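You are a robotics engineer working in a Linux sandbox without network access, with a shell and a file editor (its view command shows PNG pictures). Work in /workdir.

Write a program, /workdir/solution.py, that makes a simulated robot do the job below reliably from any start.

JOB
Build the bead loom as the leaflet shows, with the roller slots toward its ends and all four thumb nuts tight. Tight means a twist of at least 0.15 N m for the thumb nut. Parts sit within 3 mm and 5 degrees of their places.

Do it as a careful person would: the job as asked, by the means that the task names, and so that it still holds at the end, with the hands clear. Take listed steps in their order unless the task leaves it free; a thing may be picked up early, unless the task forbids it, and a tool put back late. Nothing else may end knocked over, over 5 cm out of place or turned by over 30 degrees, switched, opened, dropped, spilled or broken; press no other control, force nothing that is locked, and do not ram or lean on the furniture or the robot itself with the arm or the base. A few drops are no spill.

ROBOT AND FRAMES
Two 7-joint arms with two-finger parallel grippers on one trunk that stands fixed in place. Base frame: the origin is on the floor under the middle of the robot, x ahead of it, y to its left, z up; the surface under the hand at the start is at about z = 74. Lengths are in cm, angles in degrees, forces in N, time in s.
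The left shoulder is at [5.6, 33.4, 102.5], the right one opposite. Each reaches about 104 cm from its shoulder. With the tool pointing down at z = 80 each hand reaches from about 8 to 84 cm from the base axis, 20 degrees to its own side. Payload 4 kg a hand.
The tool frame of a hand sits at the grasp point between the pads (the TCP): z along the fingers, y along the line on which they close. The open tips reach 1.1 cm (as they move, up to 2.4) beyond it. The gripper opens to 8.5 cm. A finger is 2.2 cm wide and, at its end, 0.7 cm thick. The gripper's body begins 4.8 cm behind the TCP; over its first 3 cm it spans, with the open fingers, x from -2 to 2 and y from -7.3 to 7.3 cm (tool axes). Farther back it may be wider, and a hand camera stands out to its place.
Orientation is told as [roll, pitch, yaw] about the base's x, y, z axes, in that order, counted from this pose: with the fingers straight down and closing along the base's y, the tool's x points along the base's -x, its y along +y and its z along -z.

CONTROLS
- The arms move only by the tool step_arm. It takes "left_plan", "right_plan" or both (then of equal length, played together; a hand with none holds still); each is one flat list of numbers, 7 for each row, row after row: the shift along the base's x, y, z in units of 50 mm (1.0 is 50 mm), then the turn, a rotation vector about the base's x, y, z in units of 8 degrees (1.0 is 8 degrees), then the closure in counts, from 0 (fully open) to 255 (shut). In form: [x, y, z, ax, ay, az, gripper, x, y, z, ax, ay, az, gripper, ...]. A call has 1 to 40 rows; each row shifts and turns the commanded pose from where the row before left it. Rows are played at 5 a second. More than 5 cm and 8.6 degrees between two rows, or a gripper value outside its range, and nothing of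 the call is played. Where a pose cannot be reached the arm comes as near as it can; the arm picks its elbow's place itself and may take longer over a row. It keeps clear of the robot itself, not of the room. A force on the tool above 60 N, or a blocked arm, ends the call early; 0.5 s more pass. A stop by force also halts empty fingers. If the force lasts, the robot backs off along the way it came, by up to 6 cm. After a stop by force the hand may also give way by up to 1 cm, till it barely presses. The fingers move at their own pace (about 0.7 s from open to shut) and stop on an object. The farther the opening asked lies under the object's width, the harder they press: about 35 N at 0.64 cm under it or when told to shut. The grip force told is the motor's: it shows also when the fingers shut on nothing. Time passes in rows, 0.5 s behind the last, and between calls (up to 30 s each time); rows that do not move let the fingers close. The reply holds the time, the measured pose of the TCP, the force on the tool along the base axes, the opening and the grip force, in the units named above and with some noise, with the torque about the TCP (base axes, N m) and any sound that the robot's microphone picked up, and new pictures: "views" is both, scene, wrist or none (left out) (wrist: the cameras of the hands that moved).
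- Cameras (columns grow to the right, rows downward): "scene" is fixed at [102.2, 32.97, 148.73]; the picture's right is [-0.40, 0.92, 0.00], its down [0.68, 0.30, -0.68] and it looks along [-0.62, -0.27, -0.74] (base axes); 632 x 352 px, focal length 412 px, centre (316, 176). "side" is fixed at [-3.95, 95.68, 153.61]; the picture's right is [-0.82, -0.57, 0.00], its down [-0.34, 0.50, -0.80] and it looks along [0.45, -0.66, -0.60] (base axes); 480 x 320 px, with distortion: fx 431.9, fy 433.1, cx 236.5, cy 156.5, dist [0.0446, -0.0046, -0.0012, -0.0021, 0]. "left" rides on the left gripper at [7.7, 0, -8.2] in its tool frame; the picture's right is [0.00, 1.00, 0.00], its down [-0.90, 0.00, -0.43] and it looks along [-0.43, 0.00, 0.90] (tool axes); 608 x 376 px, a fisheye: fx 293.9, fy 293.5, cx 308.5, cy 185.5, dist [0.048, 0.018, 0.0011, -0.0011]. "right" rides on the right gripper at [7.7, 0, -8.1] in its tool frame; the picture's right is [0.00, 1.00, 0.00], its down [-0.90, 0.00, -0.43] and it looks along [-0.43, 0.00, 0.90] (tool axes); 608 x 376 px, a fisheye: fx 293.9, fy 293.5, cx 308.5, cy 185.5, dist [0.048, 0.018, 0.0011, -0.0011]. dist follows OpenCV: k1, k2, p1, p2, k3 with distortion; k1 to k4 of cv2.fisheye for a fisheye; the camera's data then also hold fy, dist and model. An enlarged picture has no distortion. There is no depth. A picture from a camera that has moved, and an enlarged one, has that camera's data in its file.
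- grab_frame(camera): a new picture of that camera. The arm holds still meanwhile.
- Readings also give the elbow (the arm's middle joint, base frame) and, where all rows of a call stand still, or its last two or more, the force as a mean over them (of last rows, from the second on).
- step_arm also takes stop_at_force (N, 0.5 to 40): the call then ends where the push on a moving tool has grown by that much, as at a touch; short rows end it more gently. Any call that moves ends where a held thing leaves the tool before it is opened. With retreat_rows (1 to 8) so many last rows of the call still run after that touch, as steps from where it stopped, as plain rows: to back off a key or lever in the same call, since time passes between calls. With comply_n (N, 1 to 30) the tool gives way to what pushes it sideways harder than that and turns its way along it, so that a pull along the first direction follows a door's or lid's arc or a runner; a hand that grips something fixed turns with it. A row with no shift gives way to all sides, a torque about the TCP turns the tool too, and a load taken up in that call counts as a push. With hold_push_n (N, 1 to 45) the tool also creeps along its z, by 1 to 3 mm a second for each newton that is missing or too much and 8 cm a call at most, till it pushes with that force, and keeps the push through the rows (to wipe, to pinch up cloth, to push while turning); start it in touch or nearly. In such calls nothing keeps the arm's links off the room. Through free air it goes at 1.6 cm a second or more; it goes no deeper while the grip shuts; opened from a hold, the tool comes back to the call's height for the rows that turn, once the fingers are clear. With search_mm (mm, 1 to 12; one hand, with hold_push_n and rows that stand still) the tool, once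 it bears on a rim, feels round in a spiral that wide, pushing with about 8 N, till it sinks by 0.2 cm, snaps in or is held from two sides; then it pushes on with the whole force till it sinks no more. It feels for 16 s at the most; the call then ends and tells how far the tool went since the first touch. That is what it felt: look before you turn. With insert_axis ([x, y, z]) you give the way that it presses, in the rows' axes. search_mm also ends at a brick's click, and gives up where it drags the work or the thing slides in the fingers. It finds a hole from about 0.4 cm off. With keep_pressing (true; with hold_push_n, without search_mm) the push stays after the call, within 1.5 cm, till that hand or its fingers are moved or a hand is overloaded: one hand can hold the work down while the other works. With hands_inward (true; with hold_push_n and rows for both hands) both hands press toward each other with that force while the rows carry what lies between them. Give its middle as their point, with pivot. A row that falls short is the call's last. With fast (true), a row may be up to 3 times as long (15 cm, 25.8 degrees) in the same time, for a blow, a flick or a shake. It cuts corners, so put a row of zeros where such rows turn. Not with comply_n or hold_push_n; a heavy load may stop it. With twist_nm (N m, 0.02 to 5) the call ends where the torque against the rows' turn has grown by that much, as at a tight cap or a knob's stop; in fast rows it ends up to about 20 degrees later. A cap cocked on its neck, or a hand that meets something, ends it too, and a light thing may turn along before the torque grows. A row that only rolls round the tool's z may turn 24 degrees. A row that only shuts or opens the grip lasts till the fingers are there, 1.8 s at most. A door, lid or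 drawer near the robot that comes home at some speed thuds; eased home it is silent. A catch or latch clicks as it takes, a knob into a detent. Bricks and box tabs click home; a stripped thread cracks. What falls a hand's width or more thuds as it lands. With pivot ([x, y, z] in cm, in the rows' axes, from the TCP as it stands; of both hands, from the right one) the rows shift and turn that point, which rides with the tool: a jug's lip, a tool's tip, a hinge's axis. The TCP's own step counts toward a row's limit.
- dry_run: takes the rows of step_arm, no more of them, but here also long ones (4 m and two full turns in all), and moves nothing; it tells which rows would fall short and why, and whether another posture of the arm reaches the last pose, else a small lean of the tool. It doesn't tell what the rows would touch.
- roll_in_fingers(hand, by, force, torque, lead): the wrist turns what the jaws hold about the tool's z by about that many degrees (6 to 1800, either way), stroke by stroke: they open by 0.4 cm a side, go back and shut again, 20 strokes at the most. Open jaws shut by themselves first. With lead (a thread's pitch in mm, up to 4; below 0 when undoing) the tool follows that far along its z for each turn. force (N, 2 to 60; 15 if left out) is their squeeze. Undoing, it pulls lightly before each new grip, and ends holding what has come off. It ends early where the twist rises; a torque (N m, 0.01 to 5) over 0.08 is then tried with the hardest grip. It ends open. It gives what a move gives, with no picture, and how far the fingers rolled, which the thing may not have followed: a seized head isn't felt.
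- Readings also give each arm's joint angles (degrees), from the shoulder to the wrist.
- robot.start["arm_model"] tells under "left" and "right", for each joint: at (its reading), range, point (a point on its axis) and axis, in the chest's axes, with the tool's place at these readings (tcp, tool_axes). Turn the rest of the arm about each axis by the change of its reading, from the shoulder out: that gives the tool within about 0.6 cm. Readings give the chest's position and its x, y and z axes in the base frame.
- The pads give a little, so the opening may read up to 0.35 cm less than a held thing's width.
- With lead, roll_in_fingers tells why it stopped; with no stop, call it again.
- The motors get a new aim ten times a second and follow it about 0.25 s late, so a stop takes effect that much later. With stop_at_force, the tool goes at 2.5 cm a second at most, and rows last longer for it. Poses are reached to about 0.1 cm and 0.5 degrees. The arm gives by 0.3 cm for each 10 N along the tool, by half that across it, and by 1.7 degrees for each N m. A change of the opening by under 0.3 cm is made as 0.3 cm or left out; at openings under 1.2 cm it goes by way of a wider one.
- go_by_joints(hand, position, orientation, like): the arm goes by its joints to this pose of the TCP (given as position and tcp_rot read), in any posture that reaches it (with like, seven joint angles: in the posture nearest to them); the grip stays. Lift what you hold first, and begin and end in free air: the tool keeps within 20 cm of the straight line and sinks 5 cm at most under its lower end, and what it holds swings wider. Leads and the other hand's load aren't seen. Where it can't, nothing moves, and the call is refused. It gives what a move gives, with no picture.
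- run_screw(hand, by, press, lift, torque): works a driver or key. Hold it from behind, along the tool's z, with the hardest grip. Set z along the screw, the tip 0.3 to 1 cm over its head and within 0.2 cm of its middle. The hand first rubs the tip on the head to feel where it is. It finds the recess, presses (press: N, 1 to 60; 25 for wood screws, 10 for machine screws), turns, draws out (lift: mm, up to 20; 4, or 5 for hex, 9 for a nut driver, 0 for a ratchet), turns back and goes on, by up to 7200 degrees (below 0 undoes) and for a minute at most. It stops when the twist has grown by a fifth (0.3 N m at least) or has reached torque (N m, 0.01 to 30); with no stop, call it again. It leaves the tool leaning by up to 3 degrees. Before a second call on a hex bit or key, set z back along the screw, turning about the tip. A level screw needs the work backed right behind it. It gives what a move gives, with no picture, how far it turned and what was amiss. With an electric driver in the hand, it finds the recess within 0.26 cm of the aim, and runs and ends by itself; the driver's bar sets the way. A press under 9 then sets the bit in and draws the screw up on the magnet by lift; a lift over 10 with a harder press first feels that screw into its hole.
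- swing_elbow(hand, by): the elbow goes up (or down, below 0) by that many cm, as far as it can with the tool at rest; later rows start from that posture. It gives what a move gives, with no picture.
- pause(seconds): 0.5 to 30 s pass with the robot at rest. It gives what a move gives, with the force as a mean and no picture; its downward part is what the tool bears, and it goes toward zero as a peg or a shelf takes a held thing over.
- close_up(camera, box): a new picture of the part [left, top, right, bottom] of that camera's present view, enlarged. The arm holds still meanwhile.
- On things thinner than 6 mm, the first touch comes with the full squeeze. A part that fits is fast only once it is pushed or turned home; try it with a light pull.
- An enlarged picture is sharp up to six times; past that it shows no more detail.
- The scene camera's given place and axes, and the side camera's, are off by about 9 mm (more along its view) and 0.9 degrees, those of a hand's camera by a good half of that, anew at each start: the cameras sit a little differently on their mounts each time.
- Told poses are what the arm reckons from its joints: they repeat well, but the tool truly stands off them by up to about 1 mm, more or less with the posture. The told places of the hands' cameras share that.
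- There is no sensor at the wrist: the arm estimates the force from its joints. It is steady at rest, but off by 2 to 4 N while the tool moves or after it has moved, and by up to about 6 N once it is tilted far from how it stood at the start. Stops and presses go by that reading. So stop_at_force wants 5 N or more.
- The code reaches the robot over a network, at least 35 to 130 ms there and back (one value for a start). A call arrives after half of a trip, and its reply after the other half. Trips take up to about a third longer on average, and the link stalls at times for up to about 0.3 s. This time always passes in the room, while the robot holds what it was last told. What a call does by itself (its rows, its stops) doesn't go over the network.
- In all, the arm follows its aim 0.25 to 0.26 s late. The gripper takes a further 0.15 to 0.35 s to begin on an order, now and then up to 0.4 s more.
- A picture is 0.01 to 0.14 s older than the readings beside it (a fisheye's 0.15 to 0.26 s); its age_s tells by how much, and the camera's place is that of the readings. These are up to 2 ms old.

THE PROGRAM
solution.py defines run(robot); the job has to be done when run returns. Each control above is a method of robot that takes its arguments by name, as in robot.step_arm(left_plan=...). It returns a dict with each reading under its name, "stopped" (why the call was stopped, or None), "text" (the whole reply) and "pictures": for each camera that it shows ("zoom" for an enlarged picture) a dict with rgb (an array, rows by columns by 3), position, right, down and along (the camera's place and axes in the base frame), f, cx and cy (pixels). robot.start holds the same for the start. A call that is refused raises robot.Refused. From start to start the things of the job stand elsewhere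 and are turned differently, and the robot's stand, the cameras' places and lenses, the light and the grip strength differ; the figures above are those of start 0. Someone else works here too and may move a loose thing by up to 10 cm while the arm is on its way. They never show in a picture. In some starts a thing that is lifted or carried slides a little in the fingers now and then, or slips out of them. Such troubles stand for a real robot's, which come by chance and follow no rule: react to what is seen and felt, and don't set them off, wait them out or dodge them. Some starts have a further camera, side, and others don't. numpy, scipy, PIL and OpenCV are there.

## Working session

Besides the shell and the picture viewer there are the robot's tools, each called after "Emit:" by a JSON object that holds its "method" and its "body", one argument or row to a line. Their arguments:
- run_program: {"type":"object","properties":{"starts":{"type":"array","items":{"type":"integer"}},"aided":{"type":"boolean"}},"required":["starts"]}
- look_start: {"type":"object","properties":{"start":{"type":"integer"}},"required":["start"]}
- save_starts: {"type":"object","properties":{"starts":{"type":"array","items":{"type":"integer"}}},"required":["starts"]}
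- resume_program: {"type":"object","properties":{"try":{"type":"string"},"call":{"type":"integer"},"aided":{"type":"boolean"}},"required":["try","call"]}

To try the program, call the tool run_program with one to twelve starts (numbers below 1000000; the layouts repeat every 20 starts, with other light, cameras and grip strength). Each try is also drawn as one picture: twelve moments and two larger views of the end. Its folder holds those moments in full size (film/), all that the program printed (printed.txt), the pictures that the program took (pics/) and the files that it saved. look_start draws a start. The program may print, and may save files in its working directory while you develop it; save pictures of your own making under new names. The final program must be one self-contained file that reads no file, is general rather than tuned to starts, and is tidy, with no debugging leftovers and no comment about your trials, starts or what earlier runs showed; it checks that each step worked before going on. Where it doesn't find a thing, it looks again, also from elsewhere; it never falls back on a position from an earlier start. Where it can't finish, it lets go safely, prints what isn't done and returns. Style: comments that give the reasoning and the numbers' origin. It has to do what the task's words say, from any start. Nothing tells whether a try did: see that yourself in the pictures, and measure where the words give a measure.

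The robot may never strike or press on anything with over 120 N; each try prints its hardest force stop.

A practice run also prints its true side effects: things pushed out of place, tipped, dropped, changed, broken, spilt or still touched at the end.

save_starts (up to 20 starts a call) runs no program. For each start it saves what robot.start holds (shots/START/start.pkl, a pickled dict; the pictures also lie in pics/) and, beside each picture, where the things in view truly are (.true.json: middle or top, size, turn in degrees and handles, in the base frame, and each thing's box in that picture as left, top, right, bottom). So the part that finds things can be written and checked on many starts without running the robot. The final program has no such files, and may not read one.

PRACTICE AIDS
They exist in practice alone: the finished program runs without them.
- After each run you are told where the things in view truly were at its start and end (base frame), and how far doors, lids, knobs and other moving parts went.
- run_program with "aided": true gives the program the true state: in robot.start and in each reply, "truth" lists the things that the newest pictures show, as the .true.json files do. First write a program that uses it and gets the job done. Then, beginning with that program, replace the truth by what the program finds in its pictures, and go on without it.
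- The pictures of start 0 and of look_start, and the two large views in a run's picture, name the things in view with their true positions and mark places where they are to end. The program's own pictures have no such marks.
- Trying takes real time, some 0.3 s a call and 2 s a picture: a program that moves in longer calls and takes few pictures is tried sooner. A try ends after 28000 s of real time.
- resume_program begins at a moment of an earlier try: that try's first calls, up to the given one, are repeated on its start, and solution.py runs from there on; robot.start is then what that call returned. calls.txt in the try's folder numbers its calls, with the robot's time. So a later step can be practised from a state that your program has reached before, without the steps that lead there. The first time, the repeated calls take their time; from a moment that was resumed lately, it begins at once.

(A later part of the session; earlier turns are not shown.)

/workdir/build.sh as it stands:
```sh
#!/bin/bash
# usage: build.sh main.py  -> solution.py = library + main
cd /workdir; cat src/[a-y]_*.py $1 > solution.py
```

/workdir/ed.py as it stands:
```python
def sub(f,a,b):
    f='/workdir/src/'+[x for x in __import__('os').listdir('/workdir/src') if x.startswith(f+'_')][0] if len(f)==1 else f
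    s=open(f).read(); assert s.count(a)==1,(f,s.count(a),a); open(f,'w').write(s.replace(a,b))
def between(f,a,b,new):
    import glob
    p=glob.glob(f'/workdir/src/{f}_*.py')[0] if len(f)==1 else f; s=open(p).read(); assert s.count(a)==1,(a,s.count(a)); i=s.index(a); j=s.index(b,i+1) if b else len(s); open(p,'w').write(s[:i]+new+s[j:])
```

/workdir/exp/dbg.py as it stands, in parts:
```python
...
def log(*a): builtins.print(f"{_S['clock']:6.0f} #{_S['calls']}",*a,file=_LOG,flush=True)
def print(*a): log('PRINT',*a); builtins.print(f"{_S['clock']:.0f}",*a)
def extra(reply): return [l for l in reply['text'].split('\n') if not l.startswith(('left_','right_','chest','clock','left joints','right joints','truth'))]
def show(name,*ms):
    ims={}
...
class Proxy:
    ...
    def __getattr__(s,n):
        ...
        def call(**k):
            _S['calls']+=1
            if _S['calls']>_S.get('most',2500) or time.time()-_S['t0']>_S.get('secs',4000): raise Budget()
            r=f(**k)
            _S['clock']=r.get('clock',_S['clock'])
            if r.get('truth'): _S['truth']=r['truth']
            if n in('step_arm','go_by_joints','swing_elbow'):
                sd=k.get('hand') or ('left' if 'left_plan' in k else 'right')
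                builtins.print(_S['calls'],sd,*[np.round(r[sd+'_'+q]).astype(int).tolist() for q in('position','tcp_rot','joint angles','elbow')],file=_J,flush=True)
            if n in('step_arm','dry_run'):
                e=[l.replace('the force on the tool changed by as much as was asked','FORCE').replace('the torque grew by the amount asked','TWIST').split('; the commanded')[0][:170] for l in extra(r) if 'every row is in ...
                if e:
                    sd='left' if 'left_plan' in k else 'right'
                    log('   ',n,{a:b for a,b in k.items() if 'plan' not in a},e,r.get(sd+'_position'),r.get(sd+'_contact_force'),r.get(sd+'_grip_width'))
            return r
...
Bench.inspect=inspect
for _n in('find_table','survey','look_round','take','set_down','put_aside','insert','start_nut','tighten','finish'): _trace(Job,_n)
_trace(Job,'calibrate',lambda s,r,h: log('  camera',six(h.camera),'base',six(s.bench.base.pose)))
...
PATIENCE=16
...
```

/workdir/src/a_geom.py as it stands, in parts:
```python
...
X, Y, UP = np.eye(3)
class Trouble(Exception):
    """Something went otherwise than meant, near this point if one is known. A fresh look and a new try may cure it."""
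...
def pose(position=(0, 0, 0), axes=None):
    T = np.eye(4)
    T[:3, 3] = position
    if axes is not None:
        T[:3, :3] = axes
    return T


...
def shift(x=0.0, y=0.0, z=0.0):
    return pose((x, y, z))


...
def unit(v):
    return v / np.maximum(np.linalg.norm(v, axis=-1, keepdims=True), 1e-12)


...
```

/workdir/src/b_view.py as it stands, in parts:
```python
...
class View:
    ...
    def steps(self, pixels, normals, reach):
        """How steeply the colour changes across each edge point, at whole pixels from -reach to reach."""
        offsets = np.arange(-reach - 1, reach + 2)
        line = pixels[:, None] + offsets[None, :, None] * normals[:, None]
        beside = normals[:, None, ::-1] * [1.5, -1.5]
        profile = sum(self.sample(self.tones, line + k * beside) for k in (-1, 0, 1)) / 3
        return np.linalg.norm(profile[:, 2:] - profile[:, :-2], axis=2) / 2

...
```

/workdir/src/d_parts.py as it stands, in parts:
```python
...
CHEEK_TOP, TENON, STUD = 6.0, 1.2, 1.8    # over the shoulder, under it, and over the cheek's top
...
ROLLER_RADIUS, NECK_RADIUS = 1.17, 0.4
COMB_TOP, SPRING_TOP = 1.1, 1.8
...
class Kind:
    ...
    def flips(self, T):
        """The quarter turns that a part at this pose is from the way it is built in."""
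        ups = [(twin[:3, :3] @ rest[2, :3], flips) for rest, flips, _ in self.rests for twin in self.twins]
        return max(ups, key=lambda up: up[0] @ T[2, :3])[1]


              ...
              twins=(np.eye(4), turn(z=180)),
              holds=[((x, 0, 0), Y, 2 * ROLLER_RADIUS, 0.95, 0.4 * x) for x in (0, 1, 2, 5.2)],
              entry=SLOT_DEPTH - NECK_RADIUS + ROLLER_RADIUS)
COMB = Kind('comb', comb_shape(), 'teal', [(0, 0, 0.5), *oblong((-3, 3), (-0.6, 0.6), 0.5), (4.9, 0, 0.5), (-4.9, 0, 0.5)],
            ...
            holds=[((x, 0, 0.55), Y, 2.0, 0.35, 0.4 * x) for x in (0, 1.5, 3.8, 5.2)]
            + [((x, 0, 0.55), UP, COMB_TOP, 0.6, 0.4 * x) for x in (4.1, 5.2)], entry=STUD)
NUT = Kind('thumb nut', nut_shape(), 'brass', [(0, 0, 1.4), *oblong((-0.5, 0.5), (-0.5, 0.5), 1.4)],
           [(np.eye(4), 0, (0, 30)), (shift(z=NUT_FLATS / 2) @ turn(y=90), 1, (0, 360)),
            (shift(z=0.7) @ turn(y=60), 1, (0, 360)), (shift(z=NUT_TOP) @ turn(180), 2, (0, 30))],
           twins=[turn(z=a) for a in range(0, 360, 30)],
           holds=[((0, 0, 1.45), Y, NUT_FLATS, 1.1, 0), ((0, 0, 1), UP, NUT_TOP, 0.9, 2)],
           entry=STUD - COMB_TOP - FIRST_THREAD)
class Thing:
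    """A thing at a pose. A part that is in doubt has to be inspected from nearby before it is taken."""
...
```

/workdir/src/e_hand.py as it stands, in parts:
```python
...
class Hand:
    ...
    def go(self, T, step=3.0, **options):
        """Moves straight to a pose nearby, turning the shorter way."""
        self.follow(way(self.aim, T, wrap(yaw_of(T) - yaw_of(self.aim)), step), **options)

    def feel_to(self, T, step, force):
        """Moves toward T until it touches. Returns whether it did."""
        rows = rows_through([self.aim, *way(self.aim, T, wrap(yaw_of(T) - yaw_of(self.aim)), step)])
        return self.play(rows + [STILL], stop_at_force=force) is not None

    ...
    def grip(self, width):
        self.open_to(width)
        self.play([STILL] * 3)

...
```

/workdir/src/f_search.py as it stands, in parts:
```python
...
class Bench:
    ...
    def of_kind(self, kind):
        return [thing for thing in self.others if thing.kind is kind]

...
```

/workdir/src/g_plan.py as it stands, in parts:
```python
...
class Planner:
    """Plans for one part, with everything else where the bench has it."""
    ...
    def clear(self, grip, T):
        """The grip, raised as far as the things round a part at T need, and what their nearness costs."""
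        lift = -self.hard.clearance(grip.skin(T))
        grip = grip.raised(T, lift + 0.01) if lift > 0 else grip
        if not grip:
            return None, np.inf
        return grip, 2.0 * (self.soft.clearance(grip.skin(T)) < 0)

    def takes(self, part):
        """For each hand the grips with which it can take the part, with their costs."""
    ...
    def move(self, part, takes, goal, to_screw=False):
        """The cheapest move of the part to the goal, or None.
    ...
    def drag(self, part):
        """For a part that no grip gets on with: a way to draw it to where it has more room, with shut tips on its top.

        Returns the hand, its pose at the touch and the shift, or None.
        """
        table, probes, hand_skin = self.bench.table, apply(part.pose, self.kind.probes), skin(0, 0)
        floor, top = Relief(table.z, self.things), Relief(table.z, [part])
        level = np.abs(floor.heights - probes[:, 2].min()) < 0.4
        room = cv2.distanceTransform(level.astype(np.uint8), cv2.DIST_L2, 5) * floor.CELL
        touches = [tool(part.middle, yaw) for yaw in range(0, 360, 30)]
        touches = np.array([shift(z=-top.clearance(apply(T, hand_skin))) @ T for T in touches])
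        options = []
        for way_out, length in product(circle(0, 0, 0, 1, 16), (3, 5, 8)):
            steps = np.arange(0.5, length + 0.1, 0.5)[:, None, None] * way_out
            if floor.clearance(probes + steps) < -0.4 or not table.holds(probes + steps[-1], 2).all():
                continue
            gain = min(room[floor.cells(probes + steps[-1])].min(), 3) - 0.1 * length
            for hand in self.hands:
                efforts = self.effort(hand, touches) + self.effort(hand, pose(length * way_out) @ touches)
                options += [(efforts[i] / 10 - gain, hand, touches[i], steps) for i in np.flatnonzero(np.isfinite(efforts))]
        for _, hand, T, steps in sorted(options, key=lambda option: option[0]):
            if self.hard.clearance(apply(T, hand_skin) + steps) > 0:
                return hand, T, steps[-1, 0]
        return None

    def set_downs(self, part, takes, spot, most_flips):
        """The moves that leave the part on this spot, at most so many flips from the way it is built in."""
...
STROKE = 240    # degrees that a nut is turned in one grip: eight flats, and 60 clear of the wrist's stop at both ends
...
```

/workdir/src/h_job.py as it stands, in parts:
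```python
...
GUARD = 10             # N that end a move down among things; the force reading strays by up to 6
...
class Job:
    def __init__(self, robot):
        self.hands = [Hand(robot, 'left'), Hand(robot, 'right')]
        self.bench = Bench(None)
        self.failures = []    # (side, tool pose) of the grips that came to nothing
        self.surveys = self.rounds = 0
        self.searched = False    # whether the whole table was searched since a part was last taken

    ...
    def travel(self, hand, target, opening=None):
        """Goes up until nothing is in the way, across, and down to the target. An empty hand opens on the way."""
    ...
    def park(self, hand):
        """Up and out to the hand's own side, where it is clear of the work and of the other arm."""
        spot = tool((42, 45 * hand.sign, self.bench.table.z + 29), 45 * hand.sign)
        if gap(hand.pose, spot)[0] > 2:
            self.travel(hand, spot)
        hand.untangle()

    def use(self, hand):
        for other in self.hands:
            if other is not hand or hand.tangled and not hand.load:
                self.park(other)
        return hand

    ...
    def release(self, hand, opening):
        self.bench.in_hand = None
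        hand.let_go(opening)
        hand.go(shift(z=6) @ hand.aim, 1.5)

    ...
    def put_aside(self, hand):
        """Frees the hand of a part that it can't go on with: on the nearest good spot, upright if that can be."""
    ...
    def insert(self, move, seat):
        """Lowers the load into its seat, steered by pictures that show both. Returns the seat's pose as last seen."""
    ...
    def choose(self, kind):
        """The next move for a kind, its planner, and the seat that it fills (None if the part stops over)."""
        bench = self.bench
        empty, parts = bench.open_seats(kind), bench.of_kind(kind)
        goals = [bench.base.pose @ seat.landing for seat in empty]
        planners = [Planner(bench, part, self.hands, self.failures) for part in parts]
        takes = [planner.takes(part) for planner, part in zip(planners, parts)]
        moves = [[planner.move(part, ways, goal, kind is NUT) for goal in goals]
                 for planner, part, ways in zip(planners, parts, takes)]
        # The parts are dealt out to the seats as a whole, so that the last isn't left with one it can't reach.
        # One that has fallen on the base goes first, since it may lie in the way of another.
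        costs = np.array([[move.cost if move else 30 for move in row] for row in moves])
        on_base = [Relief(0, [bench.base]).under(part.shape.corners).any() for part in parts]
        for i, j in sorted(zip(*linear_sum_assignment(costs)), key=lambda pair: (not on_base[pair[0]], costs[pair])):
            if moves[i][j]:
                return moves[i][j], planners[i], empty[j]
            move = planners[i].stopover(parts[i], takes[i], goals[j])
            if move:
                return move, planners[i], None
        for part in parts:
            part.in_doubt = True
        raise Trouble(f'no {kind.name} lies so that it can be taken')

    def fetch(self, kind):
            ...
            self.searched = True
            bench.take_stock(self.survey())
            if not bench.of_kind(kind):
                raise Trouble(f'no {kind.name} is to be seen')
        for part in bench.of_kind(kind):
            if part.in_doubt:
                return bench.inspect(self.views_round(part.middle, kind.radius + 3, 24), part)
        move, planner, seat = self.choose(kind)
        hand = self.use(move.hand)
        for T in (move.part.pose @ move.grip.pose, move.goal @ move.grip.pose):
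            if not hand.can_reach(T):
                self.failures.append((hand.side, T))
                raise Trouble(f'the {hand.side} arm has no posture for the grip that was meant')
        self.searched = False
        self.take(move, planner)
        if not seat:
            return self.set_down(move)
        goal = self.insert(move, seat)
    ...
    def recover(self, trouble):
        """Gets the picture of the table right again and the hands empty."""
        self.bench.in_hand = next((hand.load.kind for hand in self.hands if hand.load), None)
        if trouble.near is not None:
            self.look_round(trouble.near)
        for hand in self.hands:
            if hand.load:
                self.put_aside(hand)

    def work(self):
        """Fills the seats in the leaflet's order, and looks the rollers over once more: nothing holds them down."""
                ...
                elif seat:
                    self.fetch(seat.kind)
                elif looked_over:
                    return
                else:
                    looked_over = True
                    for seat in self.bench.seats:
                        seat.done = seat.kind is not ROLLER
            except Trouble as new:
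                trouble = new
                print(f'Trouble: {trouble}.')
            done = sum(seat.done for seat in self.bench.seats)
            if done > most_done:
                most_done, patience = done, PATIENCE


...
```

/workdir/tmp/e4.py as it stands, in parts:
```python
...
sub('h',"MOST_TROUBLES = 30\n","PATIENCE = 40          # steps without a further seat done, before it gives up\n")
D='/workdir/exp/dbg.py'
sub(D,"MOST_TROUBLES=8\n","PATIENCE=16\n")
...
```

View /workdir/tmp/m.png

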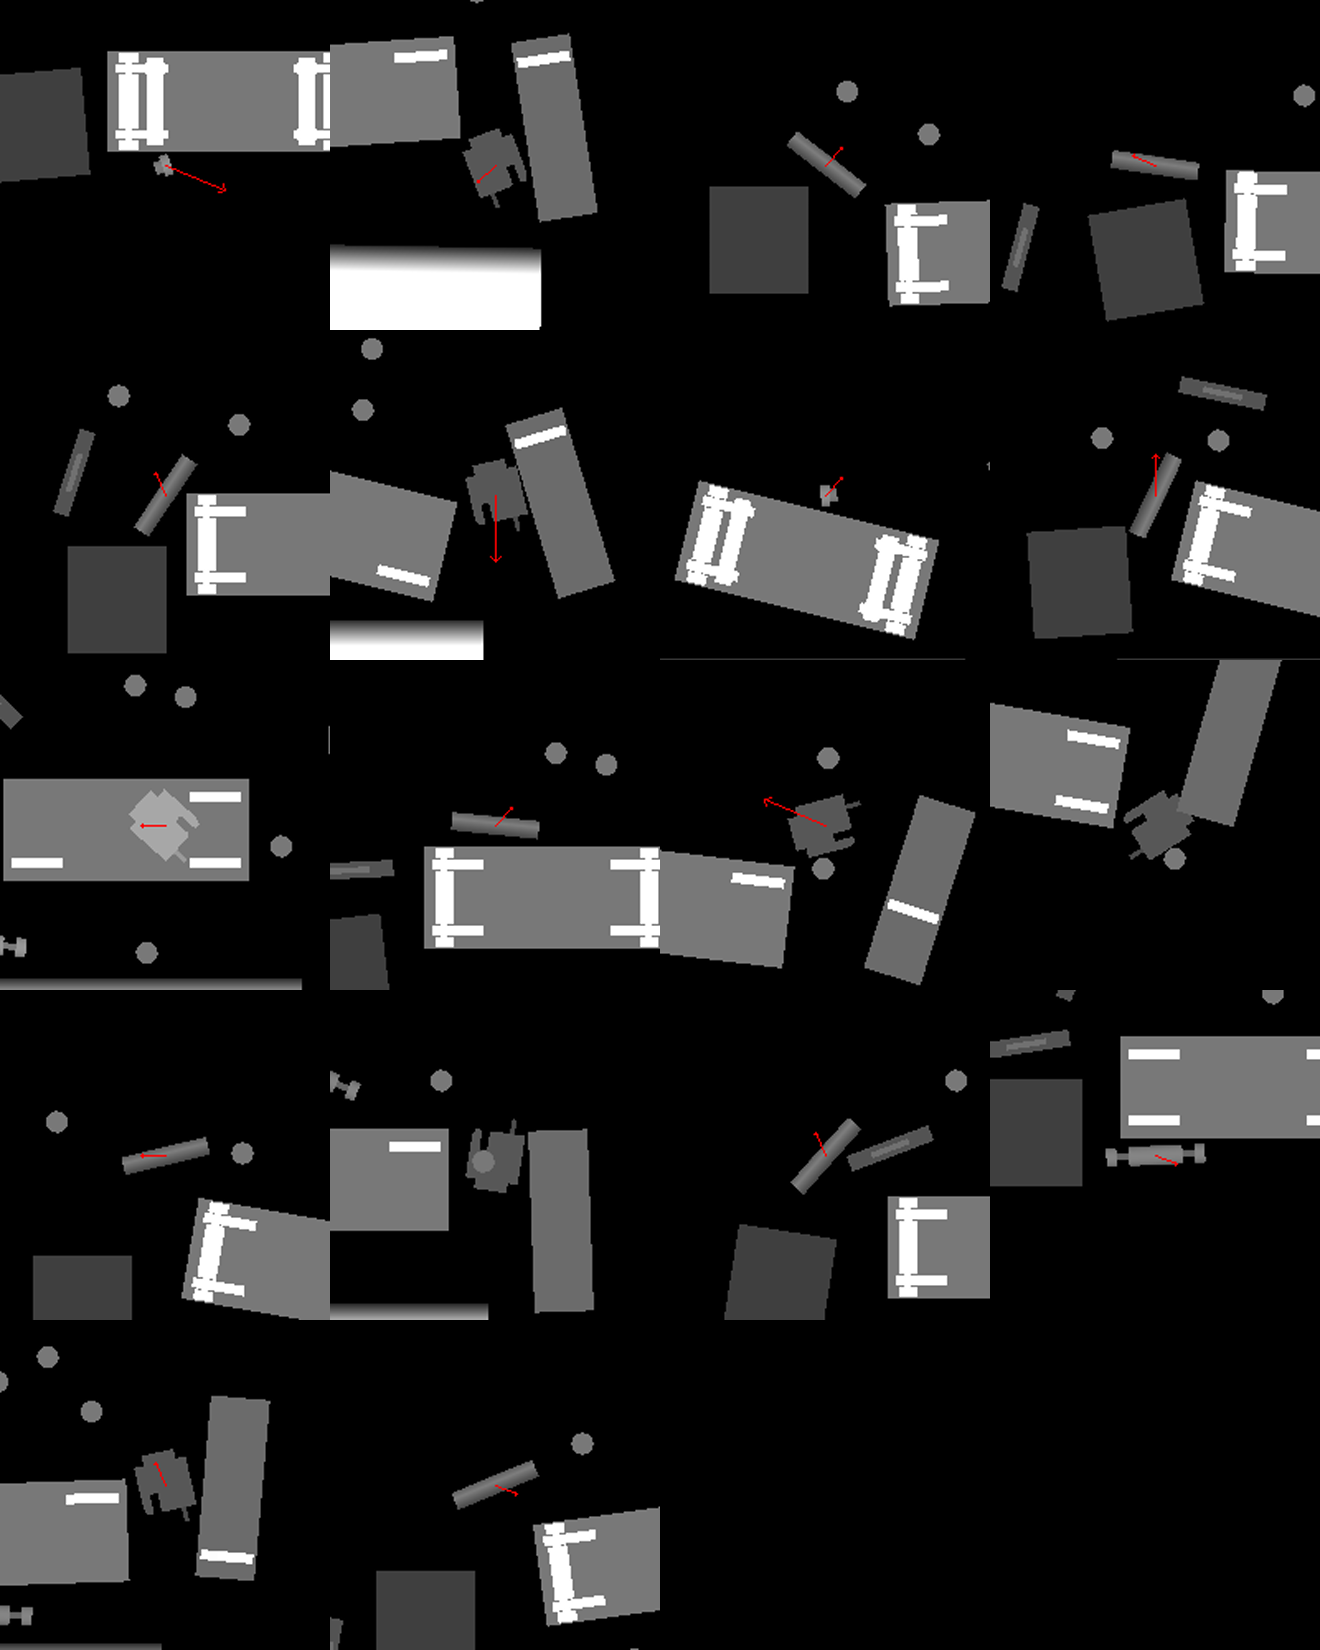

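```bash
cd /workdir && cat > tmp/e2.py <<'E'
import sys; sys.path.insert(0,'/workdir')
from ed import *
sub('d','''              holds=[((x, 0, 0), Y, 2 * ROLLER_RADIUS, 0.95, 0.4 * x) for x in (0, 1, 2, 5.2)],''',
'''              holds=[((x, 0, 0), Y, 2 * ROLLER_RADIUS, 0.95, 0.4 * x) for x in (0, 1, 2, 5.2)]
              + [((0, 0, 0.9), X, 6.5, 0.25, 4)],    # from within its necks, which needs no room beside it''')
sub('d','''            + [((x, 0, 0.55), UP, COMB_TOP, 0.6, 0.4 * x) for x in (4.1, 5.2)], entry=STUD)''',
'''            + [((x, 0, 0.55), UP, COMB_TOP, 0.6, 0.4 * x) for x in (4.1, 5.2)]
            + [((x, 0, 0.55), unit(Y - UP), 2.2, 0.85, 3 + 0.4 * x) for x in (0, 2, 4.1)],    # tilted on its spring
            entry=STUD)''')
sub('h','''        for part in parts:
            part.in_doubt = True
        raise Trouble(f'no {kind.name} lies so that it can be taken')
''','''        return None, None, None

    def make_room(self, kind):
        """Draws a part that no grip gets on with away from its neighbours, with the shut finger tips on its top."""
        for part in self.bench.of_kind(kind):
            part.in_doubt = True
            hand, touch, way_out = Planner(self.bench, part, self.hands, self.failures).drag(part)
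            if hand:
                self.travel(self.use(hand), shift(z=4) @ touch)
                hand.grip(0)
                if hand.feel_to(shift(z=-0.5) @ touch, 0.4, 6):
                    part.pose = pose(way_out) @ part.pose
                    hand.feel_to(pose(way_out) @ hand.aim, 0.4, 2 * GUARD)
                return hand.go(shift(z=6) @ hand.aim, 1.5)
        raise Trouble(f'no {kind.name} lies so that it can be taken')
''')
sub('h','''        hand = self.use(move.hand)
        for T in''','''        if not move:
            return self.make_room(kind)
        hand = self.use(move.hand)
        for T in''')
sub('h','''the seat that it fills (None if the part stops over)."""''','''the seat that it fills (None if the part stops over)."""''')
sub('g','''        Returns the hand, its pose at the touch and the shift, or None.''','''        Returns the hand (None if there is no way), its pose at the touch, and the shift.''')
sub('g','''                return hand, T, steps[-1, 0]
        return None''','''                return hand, T, steps[-1, 0]
        return None, None, None''')
between('h','''            except Trouble as new:''',None,'''            except self.setbacks as new:
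                trouble = new
                print(f'Trouble: {trouble}.')
            done = sum(seat.done for seat in self.bench.seats)
            if done > most_done:
                most_done, patience = done, PATIENCE

    def leave(self):
        """Ends with both hands empty and clear. A part that finds no good spot is let down where it hangs."""
        for hand in sorted(self.hands, key=lambda hand: not hand.load):
            with suppress(*self.setbacks):
                if hand.load:
                    self.put_aside(hand)
            with suppress(*self.setbacks):
                if hand.load:
                    hand.feel_to(shift(z=self.bench.table.z - hand.aim[2, 3]) @ hand.aim, 0.5, 7)
                    self.release(hand, hand.width + 1.2)
            with suppress(*self.setbacks):
                if self.bench.table:
                    self.park(hand)


def run(robot):
    job = Job(robot)
    job.work()
    job.leave()
    undone = [seat.kind.name + (' (set on, but not made sure of)' if seat.filled else '')
              for seat in job.bench.seats if not seat.done]
    print(f'Not done: {", ".join(undone)}.' if undone else 'The loom is built and its four nuts are tight.')
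''')
sub('h','''        self.failures = []    # (side''','''        self.setbacks = Trouble, robot.Refused, ValueError    # the last is a fit that breaks down on a bad picture
        self.failures = []    # (side''')
sub('h','''        if trouble.near is not None:''','''        if getattr(trouble, 'near', None) is not None:''')
sub('exp/dbg.py',"'put_aside','insert',","'put_aside','make_room','leave','insert',")
sub('exp/dbg.py',"def print(*a): log('PRINT',*a);","def print(*a):\n    if sys.exc_info()[0] not in (None,Trouble) and not issubclass(sys.exc_info()[0],Budget): log(traceback.format_exc())\n    log('PRINT',*a);")
sub('exp/dbg.py',"_S.get('secs',4000)","_S.get('secs',7000)")
E
python3 tmp/e2.py && rm tmp/tf_*.pkl && (python3 tf.py 1 comb roller > tmp/o1.txt & python3 tf.py 2 comb "thumb nut" > tmp/o2.txt; wait; cat tmp/o1.txt tmp/o2.txt | grep -v "^[0-9]* [a-z ]*fl0 \[[^]]*\] OK")
```

```text
0 comb fl2 [42. -8. 75.] [8.3/45/45 f1] OK 8.4/45/45 3s
1 comb fl2 [ 48. -16.  75.] [11.7/45/45 f1] OK 8.6/35/55 3s
2 comb fl2 [ 39. -24.  75.] [10.2/45/45 f1] OK 8.4/40/50 2s
3 comb fl2 [ 35. -13.  75.] [10.2/40/50 f1] OK 8.3/45/45 2s
4 comb fl2 [ 44. -27.  75.] [8.6/35/55 f1] OK 8.3/45/45 2s
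6 comb fl2 [ 34. -28.  75.] [8.4/45/45 f1] OK 9.2/55/35 3s
7 comb fl2 [50. -8. 77.] [10.3/45/45 f1] OK 14.6/50/57 2s
10 comb fl2 [ 29. -13.  75.] [8.3/45/45 f1] OK 10.0/35/55 3s
11 comb fl2 [ 42. -26.  75.] [9.0/40/50 f1] OK 8.4/40/50 3s
12 comb fl2 [ 27. -22.  75.] [8.3/45/45 f1] OK 14.7/50/57 3s
15 comb fl2 [ 49. -12.  75.] [14.0/45/45 f1] OK 8.6/35/55 3s
16 comb fl2 [ 38. -22.  75.] [0.0/0/0 f2] [8.3/45/45 f1] OK 9.2/40/50 4s
17 comb fl2 [ 35. -13.  75.] [15.4/35/55 f1] OK 8.3/45/45 2s
18 comb fl2 [ 39. -43.  75.] [8.4/50/40 f1] OK 9.9/45/45 3s
19 comb fl2 [ 33. -26.  75.] [13.4/35/55 f1] OK 8.4/40/50 3s
4 roller fl0 [ 71. -11.  75.] [5.6/5/5 f0] OK 0.0/0/0 10s
8 roller fl0 [54. -4. 75.] [2.1/0/0 f0] OK 0.3/5/5 13s
9 roller fl0 [33. 21. 75.] [7.0/0/0 f0] OK 0.1/0/0 7s
17 roller fl0 [ 55. -12.  75.] [7.1/0/0 f0] OK 0.2/0/0 4s
0 comb fl2 [47. 18. 75.] [10.1/45/45 f1] OK 8.3/45/45 3s
1 comb fl2 [62. -1. 77.] [12.9/35/55 f1] OK 16.3/35/55 2s
2 comb fl2 [ 40. -13.  75.] [13.7/45/45 f1] OK 8.3/45/45 3s
3 comb fl2 [ 30. -32.  75.] [10.2/40/50 f1] OK 11.0/50/40 2s
4 comb fl2 [ 59. -22.  75.] [10.1/45/45 f1] OK 9.7/35/55 2s
5 comb fl2 [ 42. -32.  75.] [8.3/45/45 f1] OK 8.7/35/55 3s
6 comb fl2 [37. -4. 75.] [11.0/35/55 f1] OK 9.4/45/45 2s
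7 comb fl2 [63. -7. 75.] [8.3/45/45 f1] OK 8.3/45/45 2s
9 comb fl2 [ 52. -28.  75.] [8.6/35/55 f1] OK 8.3/45/45 3s
10 comb fl2 [ 22. -11.  75.] [10.1/45/45 f1] OK 8.7/35/55 3s
11 comb fl2 [ 48. -23.  75.] [14.1/40/50 f1] OK 8.7/35/55 3s
12 comb fl2 [44. -7. 77.] [14.1/35/55 f1] OK 8.8/50/40 3s
13 comb fl2 [ 65. -12.  75.] [8.9/45/45 f1] OK 10.6/35/55 3s
14 comb fl2 [ 42. -36.  75.] [10.1/45/45 f1] OK 8.3/45/45 3s
15 comb fl2 [44. -8. 75.] [16.7/45/45 f1] OK 8.6/35/55 3s
16 comb fl2 [ 38. -18.  75.] [10.1/45/45 f1] OK 15.2/50/57 4s
17 comb fl2 [ 35. -28.  75.] [8.3/45/45 f1] OK 9.7/50/40 5s
18 comb fl2 [ 41. -15.  75.] [8.4/50/40 f1] OK 8.3/45/45 5s
19 comb fl2 [ 41. -33.  75.] [8.9/40/50 f1] OK 8.4/40/50 4s
0 thumb nut fl1 [48.  6. 75.] [12.2/35/55 f0] OK 2.1/0/0 2s
1 thumb nut fl2 [75. -3. 75.] [10.5/45/45 f1] [10.7/35/55 f0] OK 0.5/0/0 4s
2 thumb nut fl1 [48.  5. 77.] [9.4/30/40 f0] OK 0.4/0/0 2s
3 thumb nut fl1 [48.  3. 77.] [7.0/15/45 f0] OK 0.6/0/0 2s
4 thumb nut fl1 [58. 24. 77.] [11.1/35/55 f0] OK 1.0/0/0 2s
6 thumb nut fl1 [57. -5. 75.] [8.8/5/5 f1] [8.7/45/45 f0] OK 0.4/0/0 4s
7 thumb nut fl1 [40. 18. 75.] [8.7/45/45 f0] OK 0.5/0/0 2s
8 thumb nut fl2 [33. 12. 75.] [10.5/45/45 f1] [8.9/40/50 f0] OK 1.9/0/0 5s
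10 thumb nut fl1 [28. -2. 75.] [7.4/30/40 f0] OK 0.2/0/0 3s
11 thumb nut fl1 [49.  0. 75.] [11.8/45/45 f0] OK 1.8/0/0 2s
13 thumb nut fl2 [55.  2. 77.] [12.8/45/45 f1] [9.4/40/50 f0] OK 0.7/0/0 3s
14 thumb nut fl1 [ 38. -12.  75.] [0.0/0/0 f1] [11.0/45/45 f0] OK 0.3/0/0 5s
15 thumb nut fl1 [ 51. -24.  75.] [11.9/45/45 f0] OK 0.9/0/0 2s
16 thumb nut fl1 [46. -4. 77.] [2.0/0/0 f1] [8.7/45/45 f0] OK 0.4/0/0 5s
17 thumb nut fl2 [35. -5. 75.] [10.8/45/45 f1] [12.6/35/55 f0] OK 0.2/0/0 6s
18 thumb nut fl1 [43. -6. 75.] [9.9/28/45 f0] OK 0.5/0/0 2s
19 thumb nut fl1 [ 30. -22.  75.] [4.5/20/40 f0] OK 0.0/0/0 2s
```

```bash
cd /workdir && cat > tmp/e3.py <<'E'
import sys; sys.path.insert(0,'/workdir')
from ed import *
between('g','''            for move in self.set_downs(part, takes, spot, most_flips)[:4]:''','''

STROKE''','''            options = []
            for move in self.set_downs(part, takes, spot, most_flips)[:5]:
                there = Thing(self.kind, move.goal)
                ways, left = self.takes(there), self.kind.flips(there.pose)
                direct = self.move(there, ways, goal, self.kind is NUT)
                onward = [direct] if direct else self.set_downs(there, ways, spot, left - 1)
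                options += [(move.cost + onward[0].cost + 10 * (not direct), move)] if onward else []
            if options:
                return min(options, key=lambda option: option[0])[1]
        return None
''')
E
python3 tmp/e3.py && sed -n '/def stopover/,/^STROKE/p' src/g_plan.py && (python3 tf.py 1 comb > tmp/o1.txt & python3 tf.py 3 cheek > tmp/o2.txt; wait; cat tmp/o1.txt tmp/o2.txt | grep -v "^[0-9]* [a-z ]*fl0 \[[^]]*\] OK")
```

```text
    def stopover(self, part, takes, goal):
        """A move that sets the part down where a new grip gets it to the goal, or a flip nearer to that.

        If it can't be flipped from where it lies, it is first carried as it is to a place with more room.
        """
        flips = self.kind.flips(part.pose)
        for most_flips, spot in product(sorted({max(flips - 1, 0), flips}), list(self.free_spots())):
            options = []
            for move in self.set_downs(part, takes, spot, most_flips)[:5]:
                there = Thing(self.kind, move.goal)
                ways, left = self.takes(there), self.kind.flips(there.pose)
                direct = self.move(there, ways, goal, self.kind is NUT)
                onward = [direct] if direct else self.set_downs(there, ways, spot, left - 1)
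                options += [(move.cost + onward[0].cost + 10 * (not direct), move)] if onward else []
            if options:
                return min(options, key=lambda option: option[0])[1]
        return None


STROKE = 240    # degrees that a nut is turned in one grip: eight flats, and 60 clear of the wrist's stop at both ends
0 comb fl2 [42. -8. 75.] [8.3/45/45 f1] OK 8.4/45/45 9s
1 comb fl2 [ 48. -16.  75.] [11.7/45/45 f1] OK 8.3/45/45 7s
2 comb fl2 [ 39. -24.  75.] [10.2/45/45 f1] OK 8.3/45/45 7s
3 comb fl2 [ 35. -13.  75.] [10.2/40/50 f1] OK 8.3/45/45 7s
4 comb fl2 [ 44. -27.  75.] [8.6/35/55 f1] OK 8.3/45/45 7s
6 comb fl2 [ 34. -28.  75.] [8.4/45/45 f1] OK 8.4/50/40 7s
7 comb fl2 [50. -8. 77.] [11.7/35/55 f1] OK 8.3/45/45 5s
10 comb fl2 [ 29. -13.  75.] [8.3/45/45 f1] OK 8.6/50/40 7s
11 comb fl2 [ 42. -26.  75.] [9.0/40/50 f1] OK 8.4/40/50 8s
12 comb fl2 [ 27. -22.  75.] [8.3/45/45 f1] OK 8.4/40/50 7s
15 comb fl2 [ 49. -12.  75.] [14.3/50/40 f1] OK 8.3/45/45 8s
16 comb fl2 [ 38. -22.  75.] [0.0/0/0 f2] [8.3/45/45 f1] OK 8.4/40/50 9s
17 comb fl2 [ 35. -13.  75.] [15.4/35/55 f1] OK 8.3/45/45 5s
18 comb fl2 [ 39. -43.  75.] [8.5/45/45 f1] OK 8.3/45/45 7s
19 comb fl2 [ 33. -26.  75.] [13.4/35/55 f1] OK 8.4/40/50 3s
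0 cheek fl1 [61. 10. 77.] [13.1/45/45 f0] OK 0.0/0/0 6s
1 cheek fl1 [53. 20. 75.] [11.2/45/45 f0] OK 0.0/0/0 5s
2 cheek fl1 [61. 29. 75.] [17.8/35/55 f0] OK 0.0/0/0 2s
3 cheek fl1 [47.  1. 77.] [14.8/35/55 f0] OK 0.0/0/0 3s
4 cheek fl1 [49. 13. 75.] [13.7/40/50 f0] OK 0.0/0/0 3s
5 cheek fl1 [54. 17. 75.] [3.0/0/0 f1] OK 12.4/40/50 7s
6 cheek fl1 [47. -4. 77.] OK 13.2/40/50 1s
7 cheek fl1 [55. 18. 75.] [14.5/40/50 f0] OK 0.0/0/0 4s
8 cheek fl1 [47.  3. 77.] OK 14.9/55/35 1s
9 cheek fl1 [57.  2. 75.] OK 13.2/40/50 1s
10 cheek fl1 [38.  3. 77.] OK 13.4/40/50 1s
11 cheek fl1 [46. -0. 75.] [11.2/40/50 f0] OK 0.0/0/0 5s
12 cheek fl1 [42. 14. 75.] [3.0/0/0 f1] OK 11.1/45/45 6s
13 cheek fl1 [53. -9. 77.] OK 16.2/45/45 1s
14 cheek fl1 [60. 14. 75.] OK 11.2/40/50 1s
15 cheek fl1 [63. 28. 75.] [2.2/0/0 f1] [11.1/45/45 f0] OK 0.0/0/0 9s
16 cheek fl1 [43.  1. 77.] OK 13.2/50/40 1s
17 cheek fl1 [46. -0. 77.] [4.4/0/0 f1] OK 11.1/45/45 7s
18 cheek fl1 [54. 18. 75.] [3.0/0/0 f1] OK 12.3/55/35 7s
19 cheek fl1 [ 47. -13.  77.] OK 16.6/55/35 1s
```

```bash
cd /workdir && cat > exp/inj1.py <<'E'
SEED=1
_D.update(kinds=['cheek','roller','comb','thumb nut'],p=0.55,most=2)
def _tighten(s,hand,seat): seat.done=True
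Job.tighten=_tighten
E
./build.sh "exp/dbg.py exp/drop.py exp/inj1.py" && cd tmp && python3 -c "
import sys; sys.path.insert(0,'/workdir')
import solution; print('ok')"
```

```text
ok
```

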